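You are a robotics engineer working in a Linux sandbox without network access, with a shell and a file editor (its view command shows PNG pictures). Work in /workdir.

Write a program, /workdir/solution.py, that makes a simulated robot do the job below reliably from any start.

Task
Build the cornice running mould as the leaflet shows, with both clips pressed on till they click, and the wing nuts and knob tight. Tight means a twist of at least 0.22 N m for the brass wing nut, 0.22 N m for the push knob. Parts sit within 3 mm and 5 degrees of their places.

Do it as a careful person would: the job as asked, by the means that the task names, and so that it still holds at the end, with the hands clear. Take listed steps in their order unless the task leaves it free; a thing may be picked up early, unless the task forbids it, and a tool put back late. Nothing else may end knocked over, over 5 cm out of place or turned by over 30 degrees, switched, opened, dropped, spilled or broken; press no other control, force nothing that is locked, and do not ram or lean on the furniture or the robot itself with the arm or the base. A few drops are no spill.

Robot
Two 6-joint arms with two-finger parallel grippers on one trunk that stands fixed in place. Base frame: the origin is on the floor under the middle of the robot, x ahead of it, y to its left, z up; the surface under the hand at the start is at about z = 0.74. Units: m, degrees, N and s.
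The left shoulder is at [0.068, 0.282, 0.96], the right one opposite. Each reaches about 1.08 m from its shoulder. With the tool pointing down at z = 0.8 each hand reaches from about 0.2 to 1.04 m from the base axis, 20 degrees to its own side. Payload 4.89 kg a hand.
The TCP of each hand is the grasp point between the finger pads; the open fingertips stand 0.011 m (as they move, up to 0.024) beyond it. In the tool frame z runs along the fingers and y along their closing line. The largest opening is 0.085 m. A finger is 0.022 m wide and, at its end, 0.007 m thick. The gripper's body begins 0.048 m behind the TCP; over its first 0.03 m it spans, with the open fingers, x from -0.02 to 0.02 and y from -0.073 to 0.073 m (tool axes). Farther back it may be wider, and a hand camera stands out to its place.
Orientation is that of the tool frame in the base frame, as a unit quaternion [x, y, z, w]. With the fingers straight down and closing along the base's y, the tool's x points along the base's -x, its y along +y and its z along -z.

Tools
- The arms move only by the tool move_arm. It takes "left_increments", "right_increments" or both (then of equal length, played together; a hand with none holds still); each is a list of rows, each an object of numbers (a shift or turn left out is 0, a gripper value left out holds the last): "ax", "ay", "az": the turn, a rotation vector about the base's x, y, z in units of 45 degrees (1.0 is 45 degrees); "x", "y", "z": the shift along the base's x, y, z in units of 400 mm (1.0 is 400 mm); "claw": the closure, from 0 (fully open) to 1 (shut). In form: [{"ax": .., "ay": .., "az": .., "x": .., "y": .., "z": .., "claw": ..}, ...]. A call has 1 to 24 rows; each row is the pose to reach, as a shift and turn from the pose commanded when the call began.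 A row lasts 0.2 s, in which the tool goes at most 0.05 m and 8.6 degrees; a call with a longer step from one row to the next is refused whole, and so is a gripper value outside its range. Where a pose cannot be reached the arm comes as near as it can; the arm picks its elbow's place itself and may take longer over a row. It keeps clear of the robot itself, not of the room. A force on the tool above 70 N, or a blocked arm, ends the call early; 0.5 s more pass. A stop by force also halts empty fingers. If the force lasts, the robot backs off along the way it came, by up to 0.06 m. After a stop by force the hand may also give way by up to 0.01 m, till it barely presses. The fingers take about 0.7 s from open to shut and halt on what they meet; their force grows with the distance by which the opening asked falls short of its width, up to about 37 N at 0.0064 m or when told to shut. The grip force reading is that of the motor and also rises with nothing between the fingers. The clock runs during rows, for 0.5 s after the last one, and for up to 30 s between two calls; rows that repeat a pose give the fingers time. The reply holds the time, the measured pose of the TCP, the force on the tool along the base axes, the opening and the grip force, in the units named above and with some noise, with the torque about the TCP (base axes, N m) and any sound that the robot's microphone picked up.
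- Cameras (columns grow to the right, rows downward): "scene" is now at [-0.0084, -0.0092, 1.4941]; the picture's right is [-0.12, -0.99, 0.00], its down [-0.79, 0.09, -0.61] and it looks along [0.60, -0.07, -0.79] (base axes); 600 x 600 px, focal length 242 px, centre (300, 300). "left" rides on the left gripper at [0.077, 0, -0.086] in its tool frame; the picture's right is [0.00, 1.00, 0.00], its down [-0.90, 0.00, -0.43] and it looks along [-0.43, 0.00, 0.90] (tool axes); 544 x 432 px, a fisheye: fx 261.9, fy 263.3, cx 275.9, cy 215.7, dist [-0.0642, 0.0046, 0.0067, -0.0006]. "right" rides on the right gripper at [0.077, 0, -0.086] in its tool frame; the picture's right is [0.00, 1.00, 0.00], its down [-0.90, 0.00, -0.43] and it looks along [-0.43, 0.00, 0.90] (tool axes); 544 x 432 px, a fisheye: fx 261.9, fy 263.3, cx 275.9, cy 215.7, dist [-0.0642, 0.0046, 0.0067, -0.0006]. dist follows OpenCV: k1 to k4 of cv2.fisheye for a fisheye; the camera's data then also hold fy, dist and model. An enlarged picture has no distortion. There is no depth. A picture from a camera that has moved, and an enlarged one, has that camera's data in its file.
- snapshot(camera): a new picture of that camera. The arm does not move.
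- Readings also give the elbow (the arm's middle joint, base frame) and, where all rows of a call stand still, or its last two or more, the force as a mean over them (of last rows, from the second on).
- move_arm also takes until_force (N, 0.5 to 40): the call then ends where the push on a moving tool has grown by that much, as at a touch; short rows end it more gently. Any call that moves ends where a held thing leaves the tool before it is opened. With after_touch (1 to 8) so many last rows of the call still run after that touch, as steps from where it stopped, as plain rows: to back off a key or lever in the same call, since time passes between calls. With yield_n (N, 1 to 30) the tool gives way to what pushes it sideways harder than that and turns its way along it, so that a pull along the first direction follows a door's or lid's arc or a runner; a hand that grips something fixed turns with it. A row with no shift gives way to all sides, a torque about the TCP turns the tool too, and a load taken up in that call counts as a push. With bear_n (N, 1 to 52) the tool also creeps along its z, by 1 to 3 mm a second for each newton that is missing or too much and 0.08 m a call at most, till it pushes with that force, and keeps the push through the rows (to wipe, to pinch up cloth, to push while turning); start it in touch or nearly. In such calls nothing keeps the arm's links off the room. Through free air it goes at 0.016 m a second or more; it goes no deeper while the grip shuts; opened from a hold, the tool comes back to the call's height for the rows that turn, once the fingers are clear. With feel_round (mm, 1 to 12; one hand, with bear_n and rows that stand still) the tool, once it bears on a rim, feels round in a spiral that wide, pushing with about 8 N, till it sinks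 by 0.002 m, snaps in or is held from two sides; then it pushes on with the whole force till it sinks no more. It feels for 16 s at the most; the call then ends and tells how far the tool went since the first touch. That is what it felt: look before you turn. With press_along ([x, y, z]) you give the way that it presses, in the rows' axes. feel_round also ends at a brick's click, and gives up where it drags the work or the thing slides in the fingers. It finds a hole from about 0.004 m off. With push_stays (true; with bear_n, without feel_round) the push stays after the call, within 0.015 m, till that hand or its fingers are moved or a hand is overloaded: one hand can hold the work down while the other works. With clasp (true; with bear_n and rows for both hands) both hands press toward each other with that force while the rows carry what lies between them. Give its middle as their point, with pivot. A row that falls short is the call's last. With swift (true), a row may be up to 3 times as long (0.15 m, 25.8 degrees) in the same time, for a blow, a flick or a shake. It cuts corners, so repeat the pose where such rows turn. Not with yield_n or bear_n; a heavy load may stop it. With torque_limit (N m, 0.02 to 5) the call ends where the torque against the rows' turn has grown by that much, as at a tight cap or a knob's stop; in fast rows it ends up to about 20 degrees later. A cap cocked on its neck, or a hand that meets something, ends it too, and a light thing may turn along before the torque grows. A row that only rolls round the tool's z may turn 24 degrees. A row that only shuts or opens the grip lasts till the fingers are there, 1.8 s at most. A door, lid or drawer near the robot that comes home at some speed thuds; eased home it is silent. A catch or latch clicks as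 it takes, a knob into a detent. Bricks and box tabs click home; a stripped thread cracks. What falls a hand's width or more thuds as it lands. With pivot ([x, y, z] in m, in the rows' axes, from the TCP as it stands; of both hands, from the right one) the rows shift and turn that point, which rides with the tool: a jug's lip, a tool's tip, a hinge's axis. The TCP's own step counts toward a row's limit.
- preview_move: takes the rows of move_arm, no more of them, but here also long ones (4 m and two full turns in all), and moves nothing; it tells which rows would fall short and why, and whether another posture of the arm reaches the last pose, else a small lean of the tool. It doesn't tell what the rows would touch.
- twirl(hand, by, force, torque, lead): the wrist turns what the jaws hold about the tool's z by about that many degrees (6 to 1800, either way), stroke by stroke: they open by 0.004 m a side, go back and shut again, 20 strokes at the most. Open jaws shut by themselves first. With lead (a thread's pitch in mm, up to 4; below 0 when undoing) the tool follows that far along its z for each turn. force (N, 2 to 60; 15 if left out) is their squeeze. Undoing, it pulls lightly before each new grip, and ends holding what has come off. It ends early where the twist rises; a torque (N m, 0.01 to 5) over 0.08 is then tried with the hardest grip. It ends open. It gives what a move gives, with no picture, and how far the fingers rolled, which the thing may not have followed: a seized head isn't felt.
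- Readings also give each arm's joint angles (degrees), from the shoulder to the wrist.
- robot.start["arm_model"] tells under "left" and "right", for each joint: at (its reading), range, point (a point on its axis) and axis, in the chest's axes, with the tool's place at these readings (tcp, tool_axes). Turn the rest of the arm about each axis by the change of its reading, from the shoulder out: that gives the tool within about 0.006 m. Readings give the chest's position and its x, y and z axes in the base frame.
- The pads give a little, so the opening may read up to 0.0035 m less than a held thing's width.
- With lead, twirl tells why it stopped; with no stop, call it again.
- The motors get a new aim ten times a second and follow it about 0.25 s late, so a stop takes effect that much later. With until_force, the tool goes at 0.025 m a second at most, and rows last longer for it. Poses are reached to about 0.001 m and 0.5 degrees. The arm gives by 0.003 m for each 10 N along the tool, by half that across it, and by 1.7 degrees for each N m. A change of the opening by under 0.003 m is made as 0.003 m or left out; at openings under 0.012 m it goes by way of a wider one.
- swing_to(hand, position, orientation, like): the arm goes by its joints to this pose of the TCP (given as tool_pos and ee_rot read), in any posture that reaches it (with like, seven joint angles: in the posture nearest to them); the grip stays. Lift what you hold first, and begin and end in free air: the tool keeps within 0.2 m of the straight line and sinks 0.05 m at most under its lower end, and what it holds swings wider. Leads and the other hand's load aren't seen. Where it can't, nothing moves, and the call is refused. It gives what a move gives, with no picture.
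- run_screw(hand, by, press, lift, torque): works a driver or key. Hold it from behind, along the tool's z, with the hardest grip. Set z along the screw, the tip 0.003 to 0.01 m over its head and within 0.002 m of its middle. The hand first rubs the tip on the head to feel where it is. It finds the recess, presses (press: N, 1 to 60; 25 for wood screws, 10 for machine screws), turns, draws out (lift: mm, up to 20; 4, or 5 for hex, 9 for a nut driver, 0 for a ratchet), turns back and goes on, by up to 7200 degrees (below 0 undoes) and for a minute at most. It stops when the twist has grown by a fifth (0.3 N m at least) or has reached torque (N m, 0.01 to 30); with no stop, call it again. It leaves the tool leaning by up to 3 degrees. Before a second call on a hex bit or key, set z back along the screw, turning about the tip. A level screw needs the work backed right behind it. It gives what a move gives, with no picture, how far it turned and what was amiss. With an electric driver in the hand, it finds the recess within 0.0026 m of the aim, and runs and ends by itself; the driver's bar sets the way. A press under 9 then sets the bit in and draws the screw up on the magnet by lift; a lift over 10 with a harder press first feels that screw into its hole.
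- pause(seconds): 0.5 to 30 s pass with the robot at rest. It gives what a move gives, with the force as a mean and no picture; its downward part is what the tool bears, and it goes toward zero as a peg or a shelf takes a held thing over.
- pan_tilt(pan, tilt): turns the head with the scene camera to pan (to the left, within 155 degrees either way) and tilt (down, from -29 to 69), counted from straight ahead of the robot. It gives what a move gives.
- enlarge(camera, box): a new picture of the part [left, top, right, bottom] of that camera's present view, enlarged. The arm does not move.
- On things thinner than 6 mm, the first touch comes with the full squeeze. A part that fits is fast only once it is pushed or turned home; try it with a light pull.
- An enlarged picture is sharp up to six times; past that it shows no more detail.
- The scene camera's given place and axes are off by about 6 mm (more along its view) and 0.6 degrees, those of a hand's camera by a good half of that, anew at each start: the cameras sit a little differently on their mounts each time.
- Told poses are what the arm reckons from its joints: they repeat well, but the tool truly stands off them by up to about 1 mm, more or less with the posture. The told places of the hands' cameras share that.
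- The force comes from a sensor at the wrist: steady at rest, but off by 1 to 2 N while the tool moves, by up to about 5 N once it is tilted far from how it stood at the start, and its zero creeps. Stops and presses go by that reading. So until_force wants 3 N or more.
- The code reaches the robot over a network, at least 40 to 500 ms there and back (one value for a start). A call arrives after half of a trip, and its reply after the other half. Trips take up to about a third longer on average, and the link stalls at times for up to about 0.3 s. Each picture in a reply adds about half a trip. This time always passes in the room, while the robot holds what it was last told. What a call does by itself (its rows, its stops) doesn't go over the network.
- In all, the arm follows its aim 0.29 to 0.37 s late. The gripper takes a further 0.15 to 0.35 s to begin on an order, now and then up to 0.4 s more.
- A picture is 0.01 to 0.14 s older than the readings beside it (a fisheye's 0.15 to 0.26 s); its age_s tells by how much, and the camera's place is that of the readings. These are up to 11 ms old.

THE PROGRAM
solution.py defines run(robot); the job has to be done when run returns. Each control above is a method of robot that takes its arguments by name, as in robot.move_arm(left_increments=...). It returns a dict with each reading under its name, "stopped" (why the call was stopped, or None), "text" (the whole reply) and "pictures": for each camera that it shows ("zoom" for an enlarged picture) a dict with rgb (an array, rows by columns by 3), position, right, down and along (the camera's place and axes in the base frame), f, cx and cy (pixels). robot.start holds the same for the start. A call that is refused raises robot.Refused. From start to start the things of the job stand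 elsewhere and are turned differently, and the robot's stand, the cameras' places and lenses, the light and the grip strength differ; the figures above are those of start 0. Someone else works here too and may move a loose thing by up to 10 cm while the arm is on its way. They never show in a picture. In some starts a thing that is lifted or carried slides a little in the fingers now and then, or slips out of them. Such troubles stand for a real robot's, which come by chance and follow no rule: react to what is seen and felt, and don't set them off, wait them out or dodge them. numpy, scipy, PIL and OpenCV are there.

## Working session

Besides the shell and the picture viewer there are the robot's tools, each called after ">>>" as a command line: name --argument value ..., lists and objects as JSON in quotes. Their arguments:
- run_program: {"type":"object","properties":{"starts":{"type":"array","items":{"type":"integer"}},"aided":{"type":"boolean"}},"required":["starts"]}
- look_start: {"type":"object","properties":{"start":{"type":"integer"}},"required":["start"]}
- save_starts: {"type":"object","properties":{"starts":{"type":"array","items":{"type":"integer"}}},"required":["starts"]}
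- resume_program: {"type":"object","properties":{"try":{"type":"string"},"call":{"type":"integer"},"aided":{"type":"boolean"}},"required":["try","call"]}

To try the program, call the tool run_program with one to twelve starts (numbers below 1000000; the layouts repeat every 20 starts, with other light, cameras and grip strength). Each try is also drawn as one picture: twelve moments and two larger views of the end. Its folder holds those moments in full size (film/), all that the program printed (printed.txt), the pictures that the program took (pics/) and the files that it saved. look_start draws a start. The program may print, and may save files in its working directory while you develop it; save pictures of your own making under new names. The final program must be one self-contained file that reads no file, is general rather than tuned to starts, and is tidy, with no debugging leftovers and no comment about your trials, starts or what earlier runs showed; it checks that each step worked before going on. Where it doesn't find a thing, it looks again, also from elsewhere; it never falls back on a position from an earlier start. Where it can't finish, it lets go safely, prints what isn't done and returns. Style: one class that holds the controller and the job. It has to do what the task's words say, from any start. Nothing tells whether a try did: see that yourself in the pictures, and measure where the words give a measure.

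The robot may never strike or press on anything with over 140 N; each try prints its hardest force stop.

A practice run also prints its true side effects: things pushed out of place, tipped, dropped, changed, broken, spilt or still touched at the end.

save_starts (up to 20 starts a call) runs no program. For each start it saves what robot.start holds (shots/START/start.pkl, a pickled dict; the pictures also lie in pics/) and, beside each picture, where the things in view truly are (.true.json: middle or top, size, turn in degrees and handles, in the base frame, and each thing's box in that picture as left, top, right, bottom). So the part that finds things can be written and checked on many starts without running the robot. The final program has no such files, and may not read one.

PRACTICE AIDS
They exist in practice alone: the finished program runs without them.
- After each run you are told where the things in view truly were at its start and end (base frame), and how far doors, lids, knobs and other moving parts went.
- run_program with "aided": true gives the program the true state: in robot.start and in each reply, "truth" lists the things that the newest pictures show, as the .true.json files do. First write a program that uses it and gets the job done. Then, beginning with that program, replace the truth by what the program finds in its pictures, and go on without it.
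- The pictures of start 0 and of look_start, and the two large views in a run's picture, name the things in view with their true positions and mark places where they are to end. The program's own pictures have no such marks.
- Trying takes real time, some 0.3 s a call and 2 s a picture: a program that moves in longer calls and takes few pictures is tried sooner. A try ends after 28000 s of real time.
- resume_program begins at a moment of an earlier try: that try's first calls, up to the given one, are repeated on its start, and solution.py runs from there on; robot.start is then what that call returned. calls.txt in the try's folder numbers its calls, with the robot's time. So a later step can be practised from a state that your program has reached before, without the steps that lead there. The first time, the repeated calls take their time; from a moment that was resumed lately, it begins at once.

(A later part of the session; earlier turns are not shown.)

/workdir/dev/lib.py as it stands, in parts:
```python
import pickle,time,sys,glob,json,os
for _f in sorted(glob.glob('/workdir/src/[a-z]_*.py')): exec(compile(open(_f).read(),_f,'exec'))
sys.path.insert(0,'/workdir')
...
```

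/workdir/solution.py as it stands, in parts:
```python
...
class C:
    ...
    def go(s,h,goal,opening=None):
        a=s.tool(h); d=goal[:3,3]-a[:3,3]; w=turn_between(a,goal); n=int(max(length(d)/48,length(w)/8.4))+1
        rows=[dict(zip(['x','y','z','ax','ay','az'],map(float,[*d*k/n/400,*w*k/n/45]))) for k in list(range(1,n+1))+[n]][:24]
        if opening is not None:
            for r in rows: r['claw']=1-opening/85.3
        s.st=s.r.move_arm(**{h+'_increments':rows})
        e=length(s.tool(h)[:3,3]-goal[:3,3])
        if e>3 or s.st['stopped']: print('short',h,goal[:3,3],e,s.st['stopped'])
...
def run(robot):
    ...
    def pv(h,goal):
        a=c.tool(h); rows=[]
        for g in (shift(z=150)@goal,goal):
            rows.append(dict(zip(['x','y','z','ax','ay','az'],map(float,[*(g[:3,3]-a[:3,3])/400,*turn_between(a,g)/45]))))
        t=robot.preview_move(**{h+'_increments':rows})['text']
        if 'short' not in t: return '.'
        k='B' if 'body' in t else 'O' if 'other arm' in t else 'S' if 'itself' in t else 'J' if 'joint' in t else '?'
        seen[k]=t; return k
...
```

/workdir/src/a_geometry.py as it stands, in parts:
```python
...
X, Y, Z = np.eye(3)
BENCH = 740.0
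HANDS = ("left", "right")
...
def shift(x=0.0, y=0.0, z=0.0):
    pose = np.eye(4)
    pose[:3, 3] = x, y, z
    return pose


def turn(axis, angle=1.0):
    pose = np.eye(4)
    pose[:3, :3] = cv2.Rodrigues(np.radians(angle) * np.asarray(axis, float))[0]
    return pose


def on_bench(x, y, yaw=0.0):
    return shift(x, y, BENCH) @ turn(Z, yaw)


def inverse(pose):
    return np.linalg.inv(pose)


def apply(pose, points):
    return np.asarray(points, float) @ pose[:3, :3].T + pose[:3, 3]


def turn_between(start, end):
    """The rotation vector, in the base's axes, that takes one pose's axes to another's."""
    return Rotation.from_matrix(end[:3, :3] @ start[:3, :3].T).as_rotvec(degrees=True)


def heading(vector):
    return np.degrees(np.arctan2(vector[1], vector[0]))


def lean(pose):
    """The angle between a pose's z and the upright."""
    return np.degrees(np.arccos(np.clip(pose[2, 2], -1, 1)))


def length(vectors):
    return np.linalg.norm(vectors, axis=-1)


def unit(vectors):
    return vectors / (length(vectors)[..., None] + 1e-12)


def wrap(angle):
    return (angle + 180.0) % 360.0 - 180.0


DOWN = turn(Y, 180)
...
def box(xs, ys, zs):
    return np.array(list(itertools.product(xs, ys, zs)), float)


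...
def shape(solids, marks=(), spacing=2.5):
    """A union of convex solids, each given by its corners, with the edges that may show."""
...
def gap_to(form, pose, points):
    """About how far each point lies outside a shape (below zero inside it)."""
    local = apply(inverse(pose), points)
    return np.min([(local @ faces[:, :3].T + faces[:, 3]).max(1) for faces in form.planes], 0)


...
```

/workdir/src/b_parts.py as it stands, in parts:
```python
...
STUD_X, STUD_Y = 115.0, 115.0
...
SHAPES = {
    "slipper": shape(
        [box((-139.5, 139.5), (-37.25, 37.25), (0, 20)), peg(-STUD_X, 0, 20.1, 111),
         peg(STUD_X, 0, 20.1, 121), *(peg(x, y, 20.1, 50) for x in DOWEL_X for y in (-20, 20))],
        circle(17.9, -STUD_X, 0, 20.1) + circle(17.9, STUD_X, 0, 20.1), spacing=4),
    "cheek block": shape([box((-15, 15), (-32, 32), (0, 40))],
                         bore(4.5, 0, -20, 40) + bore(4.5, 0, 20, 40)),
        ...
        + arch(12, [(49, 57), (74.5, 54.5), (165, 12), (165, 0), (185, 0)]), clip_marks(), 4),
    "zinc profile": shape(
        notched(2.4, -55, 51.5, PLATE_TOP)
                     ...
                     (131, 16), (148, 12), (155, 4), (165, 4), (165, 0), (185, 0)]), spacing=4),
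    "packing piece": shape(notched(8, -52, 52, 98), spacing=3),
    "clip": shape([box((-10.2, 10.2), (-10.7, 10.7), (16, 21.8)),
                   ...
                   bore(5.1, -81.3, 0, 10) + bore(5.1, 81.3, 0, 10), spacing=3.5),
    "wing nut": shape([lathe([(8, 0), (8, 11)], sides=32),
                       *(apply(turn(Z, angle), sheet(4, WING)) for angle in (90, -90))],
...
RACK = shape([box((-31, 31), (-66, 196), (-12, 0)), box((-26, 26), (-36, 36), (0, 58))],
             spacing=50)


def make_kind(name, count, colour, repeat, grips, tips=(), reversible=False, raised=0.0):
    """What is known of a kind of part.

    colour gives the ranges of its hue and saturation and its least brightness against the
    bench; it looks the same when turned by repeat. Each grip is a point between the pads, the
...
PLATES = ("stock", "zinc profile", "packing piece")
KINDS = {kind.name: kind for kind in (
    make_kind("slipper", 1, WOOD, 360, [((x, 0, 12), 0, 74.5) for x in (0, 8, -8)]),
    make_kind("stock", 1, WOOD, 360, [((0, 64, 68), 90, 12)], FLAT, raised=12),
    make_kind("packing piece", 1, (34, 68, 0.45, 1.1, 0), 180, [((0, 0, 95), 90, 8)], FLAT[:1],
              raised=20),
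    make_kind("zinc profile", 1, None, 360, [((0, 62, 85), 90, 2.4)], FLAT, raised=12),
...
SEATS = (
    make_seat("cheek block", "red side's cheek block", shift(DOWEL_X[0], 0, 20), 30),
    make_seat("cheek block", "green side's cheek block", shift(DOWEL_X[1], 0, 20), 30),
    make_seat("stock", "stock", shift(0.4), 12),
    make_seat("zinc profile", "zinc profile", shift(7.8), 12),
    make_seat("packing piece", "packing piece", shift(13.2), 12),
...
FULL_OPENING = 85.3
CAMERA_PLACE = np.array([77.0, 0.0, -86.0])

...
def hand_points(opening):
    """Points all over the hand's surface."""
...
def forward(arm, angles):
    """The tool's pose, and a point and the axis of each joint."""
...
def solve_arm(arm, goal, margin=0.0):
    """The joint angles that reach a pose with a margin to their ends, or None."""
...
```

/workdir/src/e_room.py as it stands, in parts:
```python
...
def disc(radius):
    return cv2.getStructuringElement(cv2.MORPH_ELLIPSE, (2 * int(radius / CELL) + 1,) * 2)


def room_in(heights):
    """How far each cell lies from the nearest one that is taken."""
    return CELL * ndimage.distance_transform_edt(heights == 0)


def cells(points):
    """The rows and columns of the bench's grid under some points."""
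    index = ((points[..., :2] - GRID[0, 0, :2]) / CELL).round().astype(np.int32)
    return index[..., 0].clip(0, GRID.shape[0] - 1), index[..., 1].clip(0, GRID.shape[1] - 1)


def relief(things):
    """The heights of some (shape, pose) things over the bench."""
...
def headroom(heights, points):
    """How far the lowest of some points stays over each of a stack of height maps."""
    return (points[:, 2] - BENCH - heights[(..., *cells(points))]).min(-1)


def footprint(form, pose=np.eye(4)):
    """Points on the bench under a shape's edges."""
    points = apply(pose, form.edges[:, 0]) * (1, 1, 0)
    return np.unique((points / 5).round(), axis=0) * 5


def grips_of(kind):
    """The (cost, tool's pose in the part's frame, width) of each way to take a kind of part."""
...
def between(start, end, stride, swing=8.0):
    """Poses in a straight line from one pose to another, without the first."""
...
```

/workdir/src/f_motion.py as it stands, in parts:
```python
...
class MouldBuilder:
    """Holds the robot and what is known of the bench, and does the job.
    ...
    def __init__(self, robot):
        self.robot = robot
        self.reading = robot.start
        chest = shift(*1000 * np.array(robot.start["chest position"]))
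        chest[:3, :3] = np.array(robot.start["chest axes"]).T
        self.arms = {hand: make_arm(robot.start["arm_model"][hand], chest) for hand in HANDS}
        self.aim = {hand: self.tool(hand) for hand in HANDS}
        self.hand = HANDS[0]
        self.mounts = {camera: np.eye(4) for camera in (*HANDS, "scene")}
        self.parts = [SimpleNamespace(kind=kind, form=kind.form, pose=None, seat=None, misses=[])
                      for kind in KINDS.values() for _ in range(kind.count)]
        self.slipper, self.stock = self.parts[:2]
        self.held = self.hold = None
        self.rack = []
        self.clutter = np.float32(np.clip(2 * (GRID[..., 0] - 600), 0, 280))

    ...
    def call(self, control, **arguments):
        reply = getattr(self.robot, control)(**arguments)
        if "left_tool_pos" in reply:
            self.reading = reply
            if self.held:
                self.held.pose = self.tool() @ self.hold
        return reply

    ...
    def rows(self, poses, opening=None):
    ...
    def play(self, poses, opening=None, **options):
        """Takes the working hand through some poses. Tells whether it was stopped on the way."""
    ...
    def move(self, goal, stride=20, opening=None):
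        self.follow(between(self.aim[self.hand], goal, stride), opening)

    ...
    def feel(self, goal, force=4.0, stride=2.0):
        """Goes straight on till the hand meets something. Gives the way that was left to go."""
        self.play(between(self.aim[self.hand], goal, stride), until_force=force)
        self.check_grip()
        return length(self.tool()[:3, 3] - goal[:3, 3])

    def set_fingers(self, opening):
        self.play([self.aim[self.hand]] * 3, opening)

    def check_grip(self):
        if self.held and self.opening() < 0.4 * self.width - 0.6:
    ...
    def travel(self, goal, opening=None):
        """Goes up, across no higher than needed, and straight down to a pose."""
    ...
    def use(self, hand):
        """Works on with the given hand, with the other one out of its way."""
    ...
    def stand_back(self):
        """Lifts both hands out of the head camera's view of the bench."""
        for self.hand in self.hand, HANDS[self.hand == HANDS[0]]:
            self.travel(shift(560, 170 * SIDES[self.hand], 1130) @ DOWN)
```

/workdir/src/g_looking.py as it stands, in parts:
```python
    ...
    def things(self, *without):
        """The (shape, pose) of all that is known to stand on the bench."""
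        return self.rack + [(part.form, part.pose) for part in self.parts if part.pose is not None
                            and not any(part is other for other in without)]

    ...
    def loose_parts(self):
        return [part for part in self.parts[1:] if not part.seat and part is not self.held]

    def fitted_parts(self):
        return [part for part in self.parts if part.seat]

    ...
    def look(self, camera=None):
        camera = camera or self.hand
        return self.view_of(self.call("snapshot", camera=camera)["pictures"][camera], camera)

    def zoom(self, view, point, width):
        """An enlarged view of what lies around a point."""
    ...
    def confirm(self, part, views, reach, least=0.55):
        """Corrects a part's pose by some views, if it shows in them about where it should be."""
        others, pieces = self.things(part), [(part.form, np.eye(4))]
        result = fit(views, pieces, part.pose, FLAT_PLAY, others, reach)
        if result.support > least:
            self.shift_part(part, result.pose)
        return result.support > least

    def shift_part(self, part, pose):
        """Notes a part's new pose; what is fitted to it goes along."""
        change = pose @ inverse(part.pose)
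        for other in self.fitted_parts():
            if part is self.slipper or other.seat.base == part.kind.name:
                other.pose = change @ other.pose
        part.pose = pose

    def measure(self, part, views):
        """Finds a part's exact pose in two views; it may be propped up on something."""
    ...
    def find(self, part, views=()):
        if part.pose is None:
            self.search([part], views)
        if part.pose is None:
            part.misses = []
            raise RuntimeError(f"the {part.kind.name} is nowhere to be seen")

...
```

```bash
cd /workdir && cat > src/h_handling.py <<'E'

    # ------------------------------------------------------------------------ choosing a grip

    def reaches(self, hand, pose, heights):
        """Whether an arm can take a pose with its wrist clear of the bench's things."""
        arm, wrist = self.arms[hand], apply(pose, -WRIST * Z)
        if not 300 < length((wrist - arm.points[0])[:2]) < 880:
            return False
        angles = solve_arm(arm, pose, 7)
        return angles is not None and headroom(heights, forward(arm, angles)[1][3:5]) > 100

    def easiest(self, hand, ends, heights):
        """Of some ends of a carry, the cheapest one that an arm can reach."""
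        base = self.arms[hand].points[0]
        costs = [end.cost + (wrap(heading(-end.tool[:3, 0]) - heading(end.tool[:3, 3] - base))
                             / 130) ** 2 + length(end.tool[:3, 3] - base) / 1000 for end in ends]
        for i in np.argsort(costs):
            if costs[i] < 50 and self.reaches(hand, ends[i].tool, heights):
                return costs[i], ends[i]
        return np.inf, None

    def plan(self, part, goals, slant=50):
        """Chooses the hand and grip that take a part to one of some (cost, pose) goals."""
        known = relief(self.things(part, *self.fitted_parts() * (part is self.slipper)))
        maps = np.array([cv2.dilate(heights, disc(margin)) for heights, margin in (
            (known, 0), (known, 4), (known, 10), (self.clutter, 2), (self.clutter, 12))])
        broad = cv2.dilate(np.maximum(known, self.clutter), disc(60))
        starts = [(0, part.pose @ twin) for twin in part.kind.twins]
        options = []
        for cost, grip, width in grips_of(part.kind):
            picks = [start for start in starts if lean(start[1] @ grip @ DOWN) < 50]
            places = [goal for goal in goals if lean(goal[1] @ grip @ DOWN) < slant]
            if picks and places:
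                ends = [[grip_at(*end, grip, width, maps) for end in side]
                        for side in (picks, places)]
                for hand in HANDS:
                    (first, pick), (last, place) = (self.easiest(hand, side, broad) for side in ends)
                    options.append(SimpleNamespace(
                        cost=cost + first + last + 0.3 * (hand != self.hand), hand=hand,
                        grip=grip, width=width, pick=pick, place=place))
        for option in sorted(options, key=lambda option: option.cost)[:8]:
            if option.cost < np.inf:
                self.use(option.hand)
                if self.passable(option.pick.tool) and self.passable(option.place.tool):
                    return option
        return None

    def passable(self, goal):
        route = self.route(self.aim[self.hand], shift(z=110) @ goal)
        poses = route[::-1 - len(route) // 8][::-1] + [goal]
        return "short" not in self.call("preview_move", **self.rows(poses))["text"]

    def spots(self, part, rests):
        """The (cost, pose) of some roomy places on the bench to put a part down."""
        room = room_in(np.maximum(self.heights(part), relief([(ZONE, self.site)])))
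        places = GRID[33:215:7, ::7].reshape(-1, 3)
        reach = np.min([length((places - arm.points[0])[:, :2]) for arm in self.arms.values()], 0)
        places = places[(reach > 335) & (abs(places[:, 1]) < 430)]
        goals = []
        for rest, yaw in itertools.product(rests, range(0, 360, 30)):
            free = room[cells(places[:, None] + footprint(part.form, turn(Z, yaw) @ rest))].min(1)
            costs = 60 / np.clip(free - 6, 1, 30) + length(places - part.pose[:3, 3]) / 200
            goals += [(costs[i], on_bench(*places[i, :2], yaw) @ rest)
                      for i in np.argsort(costs)[:9:4] if free[i] > 8]
        return goals

    # ------------------------------------------------------------------------ taking and putting

    def fetch(self, part, goals, slant=50):
        """Takes a part so that it can go to one of the goals, by way of the bench if need be.

        goals gives the (cost, pose) goals as things then stand. Returns the goal chosen.
        """
        for _ in range(8):
            self.find(part)
            for other in self.burdens(part):
                self.set_aside(other)
            option = self.plan(part, goals(), slant)
            if option is None:
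                self.set_aside(part)
            elif self.take(part, option):
                return option.place
        raise RuntimeError(f"the {part.kind.name} could not be picked up")

    def neighbours(self, part, gap):
        return [other for other in self.loose_parts() if other is not part
                and other.pose is not None
                and gap_to(part.form, part.pose, apply(other.pose, other.form.edges[:, 0])).min() < gap]

    def burdens(self, part):
        """The loose parts that may be leaning or standing on a part."""
        top = apply(part.pose, part.form.solids[0])[:, 2].max()
        return [other for other in self.neighbours(part, 4) if other.kind.name not in PLATES
                and other.form.radius < part.form.radius
                and apply(other.pose, other.form.corners)[:, 2].max() > top]

    def set_aside(self, part, crowded_out=False):
        """Stands a part on a free spot: upright, or on its side where it lay upside down."""
        for _ in range(6):
            self.find(part)
            for other in self.burdens(part):
                self.set_aside(other)
            option = self.plan(part, self.spots(part, part.kind.rests[:1]))
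            if option is None and lean(part.pose) > 60:
                sides = [rest for rest in part.kind.rests if 60 < lean(rest) < 120]
                option = self.plan(part, self.spots(part, sides))
            if option is None:
                crowd = self.neighbours(part, 12) or self.neighbours(part, 40)
                if crowded_out or not crowd:
                    break
                self.set_aside(crowd[0], crowded_out=True)
            elif self.take(part, option):
                return self.put_down(option.place)
        raise RuntimeError(f"the {part.kind.name} could not be moved")

    def take(self, part, option):
        """Looks at a part from two sides and grips it, unless it no longer lies as planned."""
        part.pose, pick = option.pick.pose, option.pick.tool
        roll = -35 * np.sign(solve_arm(self.arms[self.hand], pick)[5])
        views = []
        for pose in shift(z=110) @ pick @ turn(Z, -roll), shift(z=55) @ pick:
            self.travel(self.clear_of_things(pose, option.pick.opening), option.pick.opening)
            views.append(self.look())
        if not self.measure(part, views):
            missed, part.pose = part.pose, None
            self.find(part, views[1:])
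            part.misses.append(missed)
            return False
        for other in self.neighbours(part, 80):
            self.confirm(other, views, 6, 0.6)
        way, spin = difference(pick, part.pose @ option.grip)
        if way > 5 or spin > 8:
            return False
        pick = part.pose @ option.grip
        lowest = apply(pick, hand_points(round(option.width)))[:, 2].min()
        goal = shift(z=max(0, BENCH + 1.5 - lowest)) @ pick
        self.move(shift(z=self.tool()[2, 3] - goal[2, 3]) @ goal)
        if self.feel(goal, 5, 4) > 2.5:
            raise RuntimeError(f"the fingers met something on the way to the {part.kind.name}")
        self.play([self.aim[self.hand]], 0)
        if not -4 < self.opening() - option.width < 2:
            raise RuntimeError(f"the fingers did not close on the {part.kind.name}")
        offset = (inverse(self.tool()) @ pick)[:3, 3] * (1, 0, 1)
        self.held, self.hold = part, shift(*offset) @ inverse(option.grip)
        self.width, self.origin, part.misses = option.width, option.pick, []
        self.origin.pose = part.pose
        self.feel(shift(z=14) @ self.aim[self.hand], 20, 5)
        return True

    def clear_of_things(self, pose, opening):
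        """A pose of the empty hand, raised as far as it takes to be clear of everything."""
        heights = cv2.dilate(self.heights(), disc(8))
        return shift(z=max(0, 8 - headroom(heights, apply(pose, hand_points(round(opening)))))) @ pose

    def watch_hold(self, views):
        """Finds how the held part sits between the pads, where it may have slid."""
        part, frame = self.held, self.tool() @ shift(z=15)
        pieces, others = [(part.form, np.eye(4))], self.things(part)
        spin = 0.3 if part.kind.name != "wing nut" else 4
        result = fit(views, pieces, part.pose, (1.5, 0.2, 0.3, 0.2, 0.3, spin), others, 2, frame)
        slid = fit(views, pieces, part.pose, (5, 0.2, 5, 0.2, 6, spin), others, 8, frame)
        slid = fit(views, pieces, slid.pose, (3, 0.2, 3, 0.2, 4, spin), others, 2, frame)
        if slid.support > result.support + 0.06:
            result = slid
        if result.support > 0.3:
            self.hold = inverse(self.tool()) @ result.pose
            self.shift_part(part, result.pose)
        return result.support > 0.3

    def put_down(self, end):
        """Lowers the held part till the bench bears it, and lets go."""
        clear = 75 if self.held.kind.name in PLATES else 25
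        self.travel(shift(z=clear) @ end.pose @ inverse(self.hold))
        self.watch_hold([self.look()])
        goal = end.pose @ inverse(self.hold)
        self.move(shift(z=clear) @ goal)
        if self.feel(shift(z=6) @ goal, 4, 4) < 2:
            self.feel(shift(z=-8) @ goal, 4, 1.3)
        self.release(end.opening)

    def release(self, opening):
        self.held = None
        self.play([self.aim[self.hand]], opening)

    def let_go(self):
        """Puts back what is held, opens the fingers and lifts the hand clear."""
        try:
            if self.held:
                self.put_down(self.origin)
        except (RuntimeError, self.robot.Refused):
            if self.held:
                self.play(between(self.aim[self.hand], shift(z=-250) @ self.aim[self.hand], 4),
                          until_force=4)
        self.release(min(self.opening() + 10, FULL_OPENING))
        self.play(between(self.aim[self.hand], shift(z=70) @ self.aim[self.hand], 15))

    # ------------------------------------------------------------------------ setting out

    def choose_site(self):
        """The slipper's pose with room for the whole mould that takes the fewest moves."""
        sites = np.array([self.slipper.pose] + [on_bench(*site) for site in itertools.product(
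            range(250, 480, 15), range(-180, 240, 15), range(-180, 1, 15))])

        def spread(points):
            return np.einsum("sij,pj->spi", sites[:, :3, :3], points) + sites[:, None, :3, 3]

        outline = spread(np.vstack([footprint(self.slipper.form), footprint(self.stock.form),
                                    [(0, 52, 0), (0, -52, 0), (25, 190, 0)]]))
        room = room_in(np.maximum(self.clutter, relief(self.rack)))[cells(outline)].min(1)
        room = np.minimum(room, outline[..., 0].min(1) - BENCH_FRONT)
        costs = 20 / np.clip(room - 4, 0.1, 25) + 1.3 * (np.arange(len(sites)) > 0)
        for arm in self.arms.values():
            ways = (spread([(-STUD_X, 0, 0), (STUD_X, 0, 0), (0, 170, 0)]) - arm.points[0])[..., :2]
            costs += 0.1 * np.maximum(abs(length(ways) - 570).max(1) - 255, 0)
            costs += 20 * ((unit(ways[:, 2]) * sites[:, :2, 1]).sum(1) < -0.8)
        hindrances = [[] for _ in sites]
        for part in self.loose_parts():
            if part.pose is not None and part.kind.name not in PLATES:
                points = footprint(part.form, part.pose) + (BENCH + 1) * Z
                local = np.einsum("sji,spj->spi", sites[:, :3, :3], points - sites[:, None, :3, 3])
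                faces = ZONE.planes[part.kind.name != "cheek block"]
                inside = (local @ faces[:, :3].T + faces[:, 3]).max(2).min(1) < 0
                costs += inside * (1.5 if part.kind.name == "brace" else 1)
                for i in np.flatnonzero(inside):
                    hindrances[i].append(part)
        best = (costs - 0.3 * sites[:, 0, 1]).argmin()
        return sites[best], hindrances[best]

    def set_out(self):
        """Makes room for the mould and lays the slipper there."""
        self.find(self.slipper)
        self.site, hindrances = self.choose_site()
        for part in sorted(hindrances, key=lambda part: -part.form.corners[:, 2].max()):
            self.set_aside(part)
        if max(difference(self.slipper.pose, self.site)) > 5:
            self.put_down(self.fetch(self.slipper, lambda: [(0, self.site)]))
E
cat >> src/e_room.py <<'E'


def grip_at(cost, pose, grip, width, maps):
    """One end of a carry, with the opening that suits it and a cost for slant and crowding."""
    tool, choices = pose @ grip, []
    shut = headroom(maps, apply(tool, hand_points(round(width))))
    for opening, extra in (min(width + 22, FULL_OPENING), 0), (width + 9, 0.5):
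        room = np.minimum(shut, headroom(maps, apply(tool, hand_points(round(opening)))))
        choices.append((extra + (room < -1.5) @ np.array([100, 3, 1, 4, 1]), opening))
    crowding, opening = min(choices)
    return SimpleNamespace(cost=cost + crowding + lean(tool @ DOWN) / 20, pose=pose, tool=tool,
                           opening=opening)
E
python3 - <<'E'
s=open('/workdir/src/a_geometry.py').read()
s=s.replace('''def heading(''','''def difference(start, end):
    """The distance and the angle between two poses."""
    return length(end[:3, 3] - start[:3, 3]), length(turn_between(start, end))


def heading(''',1)
open('/workdir/src/a_geometry.py','w').write(s.replace('BENCH = 740.0','BENCH, BENCH_FRONT = 740.0, 195.0'))
s=open('/workdir/src/b_parts.py').read()
s=s.replace('''             spacing=50)


def make_kind''','''             spacing=50)
ZONE = shape([box((-160, 160), (-68, 68), (0, 10)),
              np.vstack([box((-165, 165), (-68, 60), (0, 10)), box((-40, 50), (212,), (0, 10))])],
             spacing=50)


def make_kind''')
s=s.replace('CAMERA_PLACE = np.array([77.0, 0.0, -86.0])','WRIST = 242.0')
open('/workdir/src/b_parts.py','w').write(s)
s=open('/workdir/src/f_motion.py').read()
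s=s.replace("self.held.pose = self.tool() @ self.hold","self.shift_part(self.held, self.tool() @ self.hold)")
s=s.replace("self.held = self.hold = None","self.held = self.hold = self.width = self.origin = self.site = None")
s=s.replace('''    def set_fingers(self, opening):
        self.play([self.aim[self.hand]] * 3, opening)

''','')
open('/workdir/src/f_motion.py','w').write(s)
E
cat > src/i_job.py <<'E'

    # ------------------------------------------------------------------------ fitting parts

    def seat_pose(self, seat):
        """Where a part belongs as the mould stands now. A brace spans two studs."""
        pose = (self.slipper if seat.base == "slipper" else self.stock).pose @ seat.place
        if seat.name != "brace":
            return pose
        span = (apply(self.stock.pose, STUD_Y * Y) - pose[:3, 3]) * (1, 1, 0)
        return shift(*pose[:3, 3] + span / 2) @ turn(Z, heading(span))

    def over(self, seat, rise=0.0, across=0.0, along=0.0):
        """The tool's pose with the held part at an offset from its seat, in the mould's axes."""
        offset = self.slipper.pose[:3, :3] @ (across, along, rise)
        return shift(*offset) @ self.seat_pose(seat) @ self.spin @ inverse(self.hold)

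    def watch_mould(self, views, seat):
        """Corrects the poses of the slipper and the stock. Tells whether the seat's base showed."""
        seen = {"slipper": self.confirm(self.slipper, views, 5, 0.45)}
        if self.stock.seat:
            seen["stock"] = self.confirm(self.stock, views, 4, 0.4)
        return seen[seat.base]

    def line_up(self, seat, *offset):
        """Brings the held part to an offset from its seat, by what the hand's camera shows."""
        for _ in range(4):
            goal = self.over(seat, *offset)
            if self.feel(goal, 5, 4) > 3:
                raise RuntimeError(f"the {seat.title} met something on its way")
            view = self.look()
            middle = apply(self.held.pose, self.held.form.middle * (1, 1, 0.5))
            views = [view, self.zoom(view, middle, 2 * self.held.form.radius + 50)]
            if not self.watch_mould(views, seat):
                self.mould_lost = True
                raise RuntimeError("the mould is not where it was")
            self.watch_hold(views)
            if max(difference(goal, self.over(seat, *offset))) < 2:
                return self.move(self.over(seat, *offset))
        raise RuntimeError(f"the {seat.title} could not be lined up")

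    def enter(self, seat, depth):
        """Feeds the held part in by a depth, trying close around where it does not go at once."""
        self.travel(self.over(seat, seat.rise + 25))
        self.line_up(seat, seat.rise + 25)
        for aside in DITHER:
            self.line_up(seat, seat.rise + 4, *aside)
            if self.feel(self.over(seat, seat.rise - depth, *aside), 6, 1.5) < 2:
                return aside
            self.move(self.over(seat, seat.rise + 4, *aside))
        raise RuntimeError(f"the {seat.title} did not go on")

    def push_home(self, seat, *aside):
        """Slides the held part down till it bears on its seat."""
        if self.over(seat, 10)[2, 3] < self.tool()[2, 3]:
            self.feel(self.over(seat, 5, *aside), 10, 5)
        self.feel(self.over(seat, -5, *aside), 8, 1.3)
        self.short = self.tool()[2, 3] - self.over(seat)[2, 3]

    def slip_on(self, seat):
        self.push_home(seat, *self.enter(seat, 16))

    def slot_stock(self, seat):
        self.travel(self.over(seat, 60, 5))
        self.line_up(seat, 60, 5)
        self.straddle(seat, 2, 5)
        self.move(self.over(seat, 5, 0.2))
        self.push_home(seat, 0.2)

    def straddle(self, seat, across, rise):
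        """Lowers a plate's notch over the slipper, down to a rise."""
        for along in 0, 0, 1.5, -1.5, 3, -3:
            self.line_up(seat, seat.rise + 5, across, along)
            if self.feel(self.over(seat, rise, across, along), 6, 1.5) < 2:
                return
            self.move(self.over(seat, seat.rise + 5, across, along))
        raise RuntimeError(f"the {seat.title} did not go over the slipper")

    def slot_zinc(self, seat):
        """No finger fits beside the stock, so the zinc slides the last bit by its own weight."""
        self.travel(self.over(seat, 100, 4))
        self.line_up(seat, 100, 4)
        self.line_up(seat, 20, 4)
        self.move(self.over(seat, 18, 1.2))
        self.feel(self.over(seat, 0, 1.2), 4, 1.3)
        self.move(shift(z=1) @ self.aim[self.hand])

    def slot_packing(self, seat):
        """The packing sweeps the zinc and the stock against the far cheek on its way in."""
        self.travel(self.over(seat, 92, 18))
        self.line_up(seat, 92, 18)
        self.line_up(seat, 45, 18)
        for across in -0.3, -1.2, -2.2, -3.5:
            self.move(self.over(seat, 44, across), stride=2)
            if self.feel(self.over(seat, 30, across), 7, 1.5) < 2:
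                self.straddle(seat, 0, 5)
                return self.push_home(seat)
        raise RuntimeError("the packing piece did not go between the zinc and the cheek block")

    def press_clip(self, seat):
        self.enter(seat, 3)
        self.play([self.aim[self.hand]] * 15, bear_n=28)

    def screw_on(self, seat):
        self.travel(self.over(seat, seat.rise + 25))
        self.line_up(seat, seat.rise + 25)
        self.line_up(seat, seat.rise + 4)
        self.feel(self.over(seat, 0), 4, 1.3)
        for _ in range(3):
            self.call("twirl", hand=self.hand, by=720, force=30, torque=0.3, lead=3)
        self.aim[self.hand] = self.tool()

    def find_mould(self):
        self.slipper_was = self.slipper.pose
        self.slipper.pose = None
        self.find(self.slipper)
        pose, self.slipper.pose = self.slipper.pose, self.slipper_was
        self.shift_part(self.slipper, pose)
        self.mould_lost = False

    def fit_part(self, seat):
        if self.mould_lost:
            self.find_mould()
        if not self.stock.seat and max(difference(self.slipper.pose, self.site)) > 12:
            self.set_out()
        part = min((part for part in self.loose_parts() if part.kind.name == seat.name),
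                   key=lambda part: np.inf if part.pose is None
                   else difference(part.pose, self.slipper.pose)[0])
        spins = KINDS["knob"].spins if seat.name == "wing nut" else part.kind.spins
        goal = shift(z=10 * (seat.name == "zinc profile")) @ self.seat_pose(seat)
        place = self.fetch(part, lambda: [(0, goal @ spin) for spin in spins], slant=3)
        self.spin = inverse(goal) @ place.pose
        {"stock": self.slot_stock, "zinc profile": self.slot_zinc,
         "packing piece": self.slot_packing, "clip": self.press_clip, "wing nut": self.screw_on,
         "knob": self.screw_on}.get(seat.name, self.slip_on)(seat)
        self.release(place.opening)
        part.seat, part.pose = seat, self.seat_pose(seat) @ self.spin
        self.move(shift(z=50) @ self.aim[self.hand])
        views = [self.look()]
        self.watch_mould(views, seat)
        self.confirm(part, views, 3)

    def attempt(self, step, *arguments):
        for _ in range(3):
            try:
                return step(*arguments)
            except (RuntimeError, self.robot.Refused) as trouble:
                print(f"Setback: {trouble}.")
                self.let_go()
        raise RuntimeError("a step failed time after time")

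    def build(self):
        self.mould_lost = False
        self.attempt(self.survey)
        self.attempt(self.set_out)
        for seat in SEATS:
            self.attempt(self.fit_part, seat)
        self.stand_back()


DITHER = ((0, 0), (0, 0), (1.2, 0), (-1.2, 0), (0, 1.2), (0, -1.2))


def run(robot):
    MouldBuilder(robot).build()
E
cat > dev/debug.py <<'E'


# ======== development only ========
import pickle, sys, time, traceback, os
np.set_printoptions(precision=1, suppress=True, linewidth=200)
cv2.setNumThreads(1)
LOG = open('dev.txt', 'w'); ME = [None]
def log(*a):
    m = ME[0]; print(f"[{m.ncall} {m.reading['clock']:.0f}s]", *a, file=LOG, flush=True)
def fmt(p): return 'None' if p is None else f"({p[0,3]:.1f},{p[1,3]:.1f},{p[2,3]-BENCH:.1f} y{heading(p[:3,0]):.1f} l{lean(p):.1f})"
NAMES = {id(f): n for n, f in SHAPES.items()}
_fit = fit; FITS = []
def fit(views, pieces, pose, play, others=(), reach=4.0, frame=None, mount_play=(0,) * 6):
    r = _fit(views, pieces, pose, play, others, reach, frame, mount_play)
    who = sys._getframe(1).f_code.co_name
    if who not in ('sightings',) and ME[0] is not None:
        form = pieces[0][0]; R = np.eye(3) if frame is None else frame[:3, :3]
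        d = (apply(r.pose, form.middle) - apply(pose, form.middle)) @ R
        log(f"   fit#{len(FITS)} {who} {NAMES[id(form)]} s{r.support:.2f}/{r.weakest:.2f} n{r.count} d{d} r{turn_between(pose, r.pose) @ R}")
        FITS.append(dict(views=[(v.id, v.pose) for v in views], name=NAMES[id(form)], start=pose, pose=r.pose, play=play, reach=reach, frame=frame, mount=r.mount,
                         others=[(NAMES.get(id(f), 'rack'), p) for f, p in others]))
    return r
STATE = 'aim hand mounts rack_ clutter site mould_lost'.split()
class Dev(MouldBuilder):
    def __init__(s, robot):
        s.ncall = 0; s.views = []; ME[0] = s
        super().__init__(robot)
    def call(s, control, **kw):
        s.ncall += 1
        r = super().call(control, **kw)
        extra = {k: v for k, v in r.items() if not k.startswith(('left_', 'right_', 'chest', 'head', 'stopped')) and k not in ('text', 'clock', 'pictures', 'truth')}
        opts = {k: v for k, v in kw.items() if 'increments' not in k}
        if control == 'preview_move':
            if 'short' in r['text']: log('  preview', r['text'][:200])
        elif 'left_tool_pos' in r and (extra or r['stopped'] or control != 'move_arm' or set(opts) - {'until_force'}):
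            h = s.hand
            log(f"  {control} {opts} {fmt(s.tool() @ DOWN)} F{r[h+'_wrist_force']} M{r[h+'_moment']} o{s.opening():.1f}", (r['stopped'] or '')[:150].replace('the force on the tool changed by as much as was asked; the commanded pose now lies on the row', 'touch').split("'s line")[0], extra or '')
        return r
    def view_of(s, picture, camera):
        v = super().view_of(picture, camera); v.id = len(s.views)
        s.views.append((dict(picture, rgb=cv2.imencode('.png', np.asarray(picture['rgb']))[1]), camera, s.tool() if camera == s.hand else None, s.opening(), v.pose, s.ncall))
        return v
    def save(s, tag):
        s.rack_ = [p for _, p in s.rack]
        st = {k: getattr(s, k, None) for k in STATE}
        st['parts'] = [(p.pose, None if p.seat is None else [i for i, x in enumerate(SEATS) if x is p.seat][0]) for p in s.parts]
        pickle.dump(st, open(f'state_{s.ncall}.pkl', 'wb'))
    def load(s, st):
        for k in STATE: setattr(s, k, st[k])
        s.rack = [(RACK, p) for p in s.rack_]
        for p, (pose, i) in zip(s.parts, st['parts']): p.pose = pose; p.seat = None if i is None else SEATS[i]
    def survey(s):
        if RESUME: return s.load(pickle.loads(RESUME))
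        super().survey()
        for p in s.parts: log('  found', p.kind.name, fmt(p.pose))
        for c, m in s.mounts.items(): log('  mount', c, m[:3, 3], turn_between(np.eye(4), m))
    def fit_part(s, seat):
        if any(p.seat is seat for p in s.parts): return
        if seat.title == STOP_AT: raise KeyboardInterrupt
        log('STEP', seat.title); s.save(seat.title)
        return super().fit_part(seat)
    def set_out(s):
        if s.stock.seat: return
        s.save('set_out'); return super().set_out()
def traced(name, show):
    def method(s, *a, **k):
        try: r = getattr(MouldBuilder, name)(s, *a, **k)
        except RuntimeError as e:
            if not getattr(e, 'told', 0): log('!!', name, e); e.told = 1
            raise
        log(' ' + name, show(s, r, *a, **k)); return r
    if hasattr(MouldBuilder, name): setattr(Dev, name, method)
traced('plan', lambda s, r, part, *a, **k: f"{part.kind.name} {fmt(part.pose)} -> " + ('None' if r is None else f"{r.hand} c{r.cost:.1f} w{r.width} o{r.pick.opening:.0f} {fmt(r.pick.tool @ DOWN)} {fmt(r.place.tool @ DOWN)}"))
traced('take', lambda s, r, part, o: f"{part.kind.name} {r} o{s.opening():.1f}")
traced('choose_site', lambda s, r: f"{fmt(r[0])} {[p.kind.name for p in r[1]]}")
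traced('put_down', lambda s, r, end: fmt(end.pose))
traced('search', lambda s, r, parts, *a, **k: [(p.kind.name, fmt(p.pose)) for p in parts])
traced('line_up', lambda s, r, seat, *a: f"{a} err {s.tool()[:3,3] - s.over(seat, *a)[:3,3]}")
traced('enter', lambda s, r, *a: r)
traced('push_home', lambda s, r, seat, *a: f"short {s.tool()[2,3] - s.over(seat)[2,3]:.1f}")
for _n in ('follow', 'feel', 'fetch', 'set_aside', 'find', 'calibrate'):
    def _mk(name):
        def method(s, *a, **k):
            try: return getattr(MouldBuilder, name)(s, *a, **k)
            except RuntimeError as e:
                if not getattr(e, 'told', 0): log('!!', name, e, fmt(s.tool() @ DOWN), s.reading['text'][-200:] if name == 'follow' else ''); e.told = 1
                raise
        setattr(Dev, name, method)
    _mk(_n)
#EXTRA
def run(robot):
    d = Dev(robot); t0 = time.process_time()
    try: d.build()
    except KeyboardInterrupt: pass
    except Exception: print(traceback.format_exc()[-900:]); log(traceback.format_exc())
    log('END cpu', round(time.process_time() - t0))
    pickle.dump((d.views, FITS), open('log.pkl', 'wb')); d.save('end')
E
cat > build.py <<'E'
"""build.py [final] [stop=TITLE] [resume=runs/X/state_N.pkl] [extra=file]"""
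import sys,glob
o=dict(a.split('=',1) if '=' in a else (a,1) for a in sys.argv[1:])
s=''.join(open(f).read() for f in sorted(glob.glob('/workdir/src/[a-z]_*.py')))
if 'final' not in o:
    d=open('/workdir/dev/debug.py').read()
    if 'extra' in o: d=d.replace('#EXTRA',open(o['extra']).read())
    s+=d+f"\nSTOP_AT={o.get('stop')!r}\nRESUME={open(o['resume'],'rb').read() if 'resume' in o else None!r}\n"
open('/workdir/solution.py','w').write(s); compile(s,'solution.py','exec')
E
python3 build.py "stop=green side's wing nut" && wc -l solution.py
```

```text
1635 solution.py
```

>>> run_program --starts '[4]'

```text
start 4: the program ran to its end; ended at 267 s after 176 calls; force stops 0; side effects: none; picture: runs/010_start4/film.png
truly, at the start (base frame, m): mould slipper middle [0.365, 0.053, 0.8], turned -92.0 degrees; cheek block middle [0.249, -0.12, 0.76], turned -90.0 degrees; cheek block middle [0.293, -0.264, 0.76], turned 79.0 degrees; mould stock middle [0.435, 0.26, 0.811], turned -90.0 degrees; zinc cornice profile middle [0.435, 0.32, 0.794], turned -90.0 degrees; packing piece middle [0.37, 0.38, 0.805], turned -90.0 degrees; red pillar middle [0.413, -0.242, 0.772], turned -149.0 degrees; brace middle [0.474, -0.094, 0.745], turned -89.0 degrees; green pillar middle [0.592, 0.037, 0.777], turned 128.0 degrees; brace middle [0.582, -0.094, 0.745], turned -102.0 degrees; saddle clip middle [0.528, 0.109, 0.751], turned 82.0 degrees; saddle clip middle [0.529, 0.036, 0.751], turned -116.0 degrees; brass wing nut middle [0.27, 0.064, 0.75], turned 178.0 degrees; brass wing nut middle [0.233, -0.024, 0.75], turned 116.0 degrees; push knob middle [0.359, -0.192, 0.763], turned 113.0 degrees; running mould leaflet middle [0.745, 0.124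, 0.873], turned -89.0 degrees
truly, at the end (base frame, m): mould slipper middle [0.364, 0.053, 0.8], turned -92.0 degrees; cheek block middle [0.365, 0.075, 0.78], turned -92.0 degrees; cheek block middle [0.293, -0.264, 0.76], turned 79.0 degrees; mould stock middle [0.435, 0.26, 0.811], turned -90.0 degrees; zinc cornice profile middle [0.435, 0.32, 0.794], turned -90.0 degrees; packing piece middle [0.37, 0.38, 0.805], turned -90.0 degrees; red pillar middle [0.413, -0.242, 0.772], turned -149.0 degrees; brace middle [0.502, -0.21, 0.745], turned -90.0 degrees; green pillar middle [0.592, 0.037, 0.777], turned 128.0 degrees; brace middle [0.582, -0.094, 0.745], turned -102.0 degrees; saddle clip middle [0.236, 0.124, 0.751], turned 30.0 degrees; saddle clip middle [0.588, 0.153, 0.751], turned -120.0 degrees; brass wing nut middle [0.27, 0.064, 0.75], turned 178.0 degrees; brass wing nut middle [0.233, -0.024, 0.75], turned 116.0 degrees; push knob middle [0.359, -0.192, 0.763], turned 113.0 degrees; rosette middle [0.385, -0.38, 0.751], turned -84.0 degrees
truly, parts that move: carton back bottom flap turns from 90 (shut) to 0 (open) degrees: 0 at the start, 0 to 0 on the way, 0 at the end
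Setback: the red side's cheek block met something on its way.
Setback: the arm did not get through.
Setback: the arm did not get through.
Setback: the arm did not get through.
Traceback (most recent call last):
  File "solution.py", line 1628, in run
    try: d.build()
         ~~~~~~~^^
  File "solution.py", line 1527, in build
    self.attempt(self.fit_part, seat)
    ~~~~~~~~~~~~^^^^^^^^^^^^^^^^^^^^^
  File "solution.py", line 1520, in attempt
    raise RuntimeError("a step failed time after time")
RuntimeError: a step failed time after time
```

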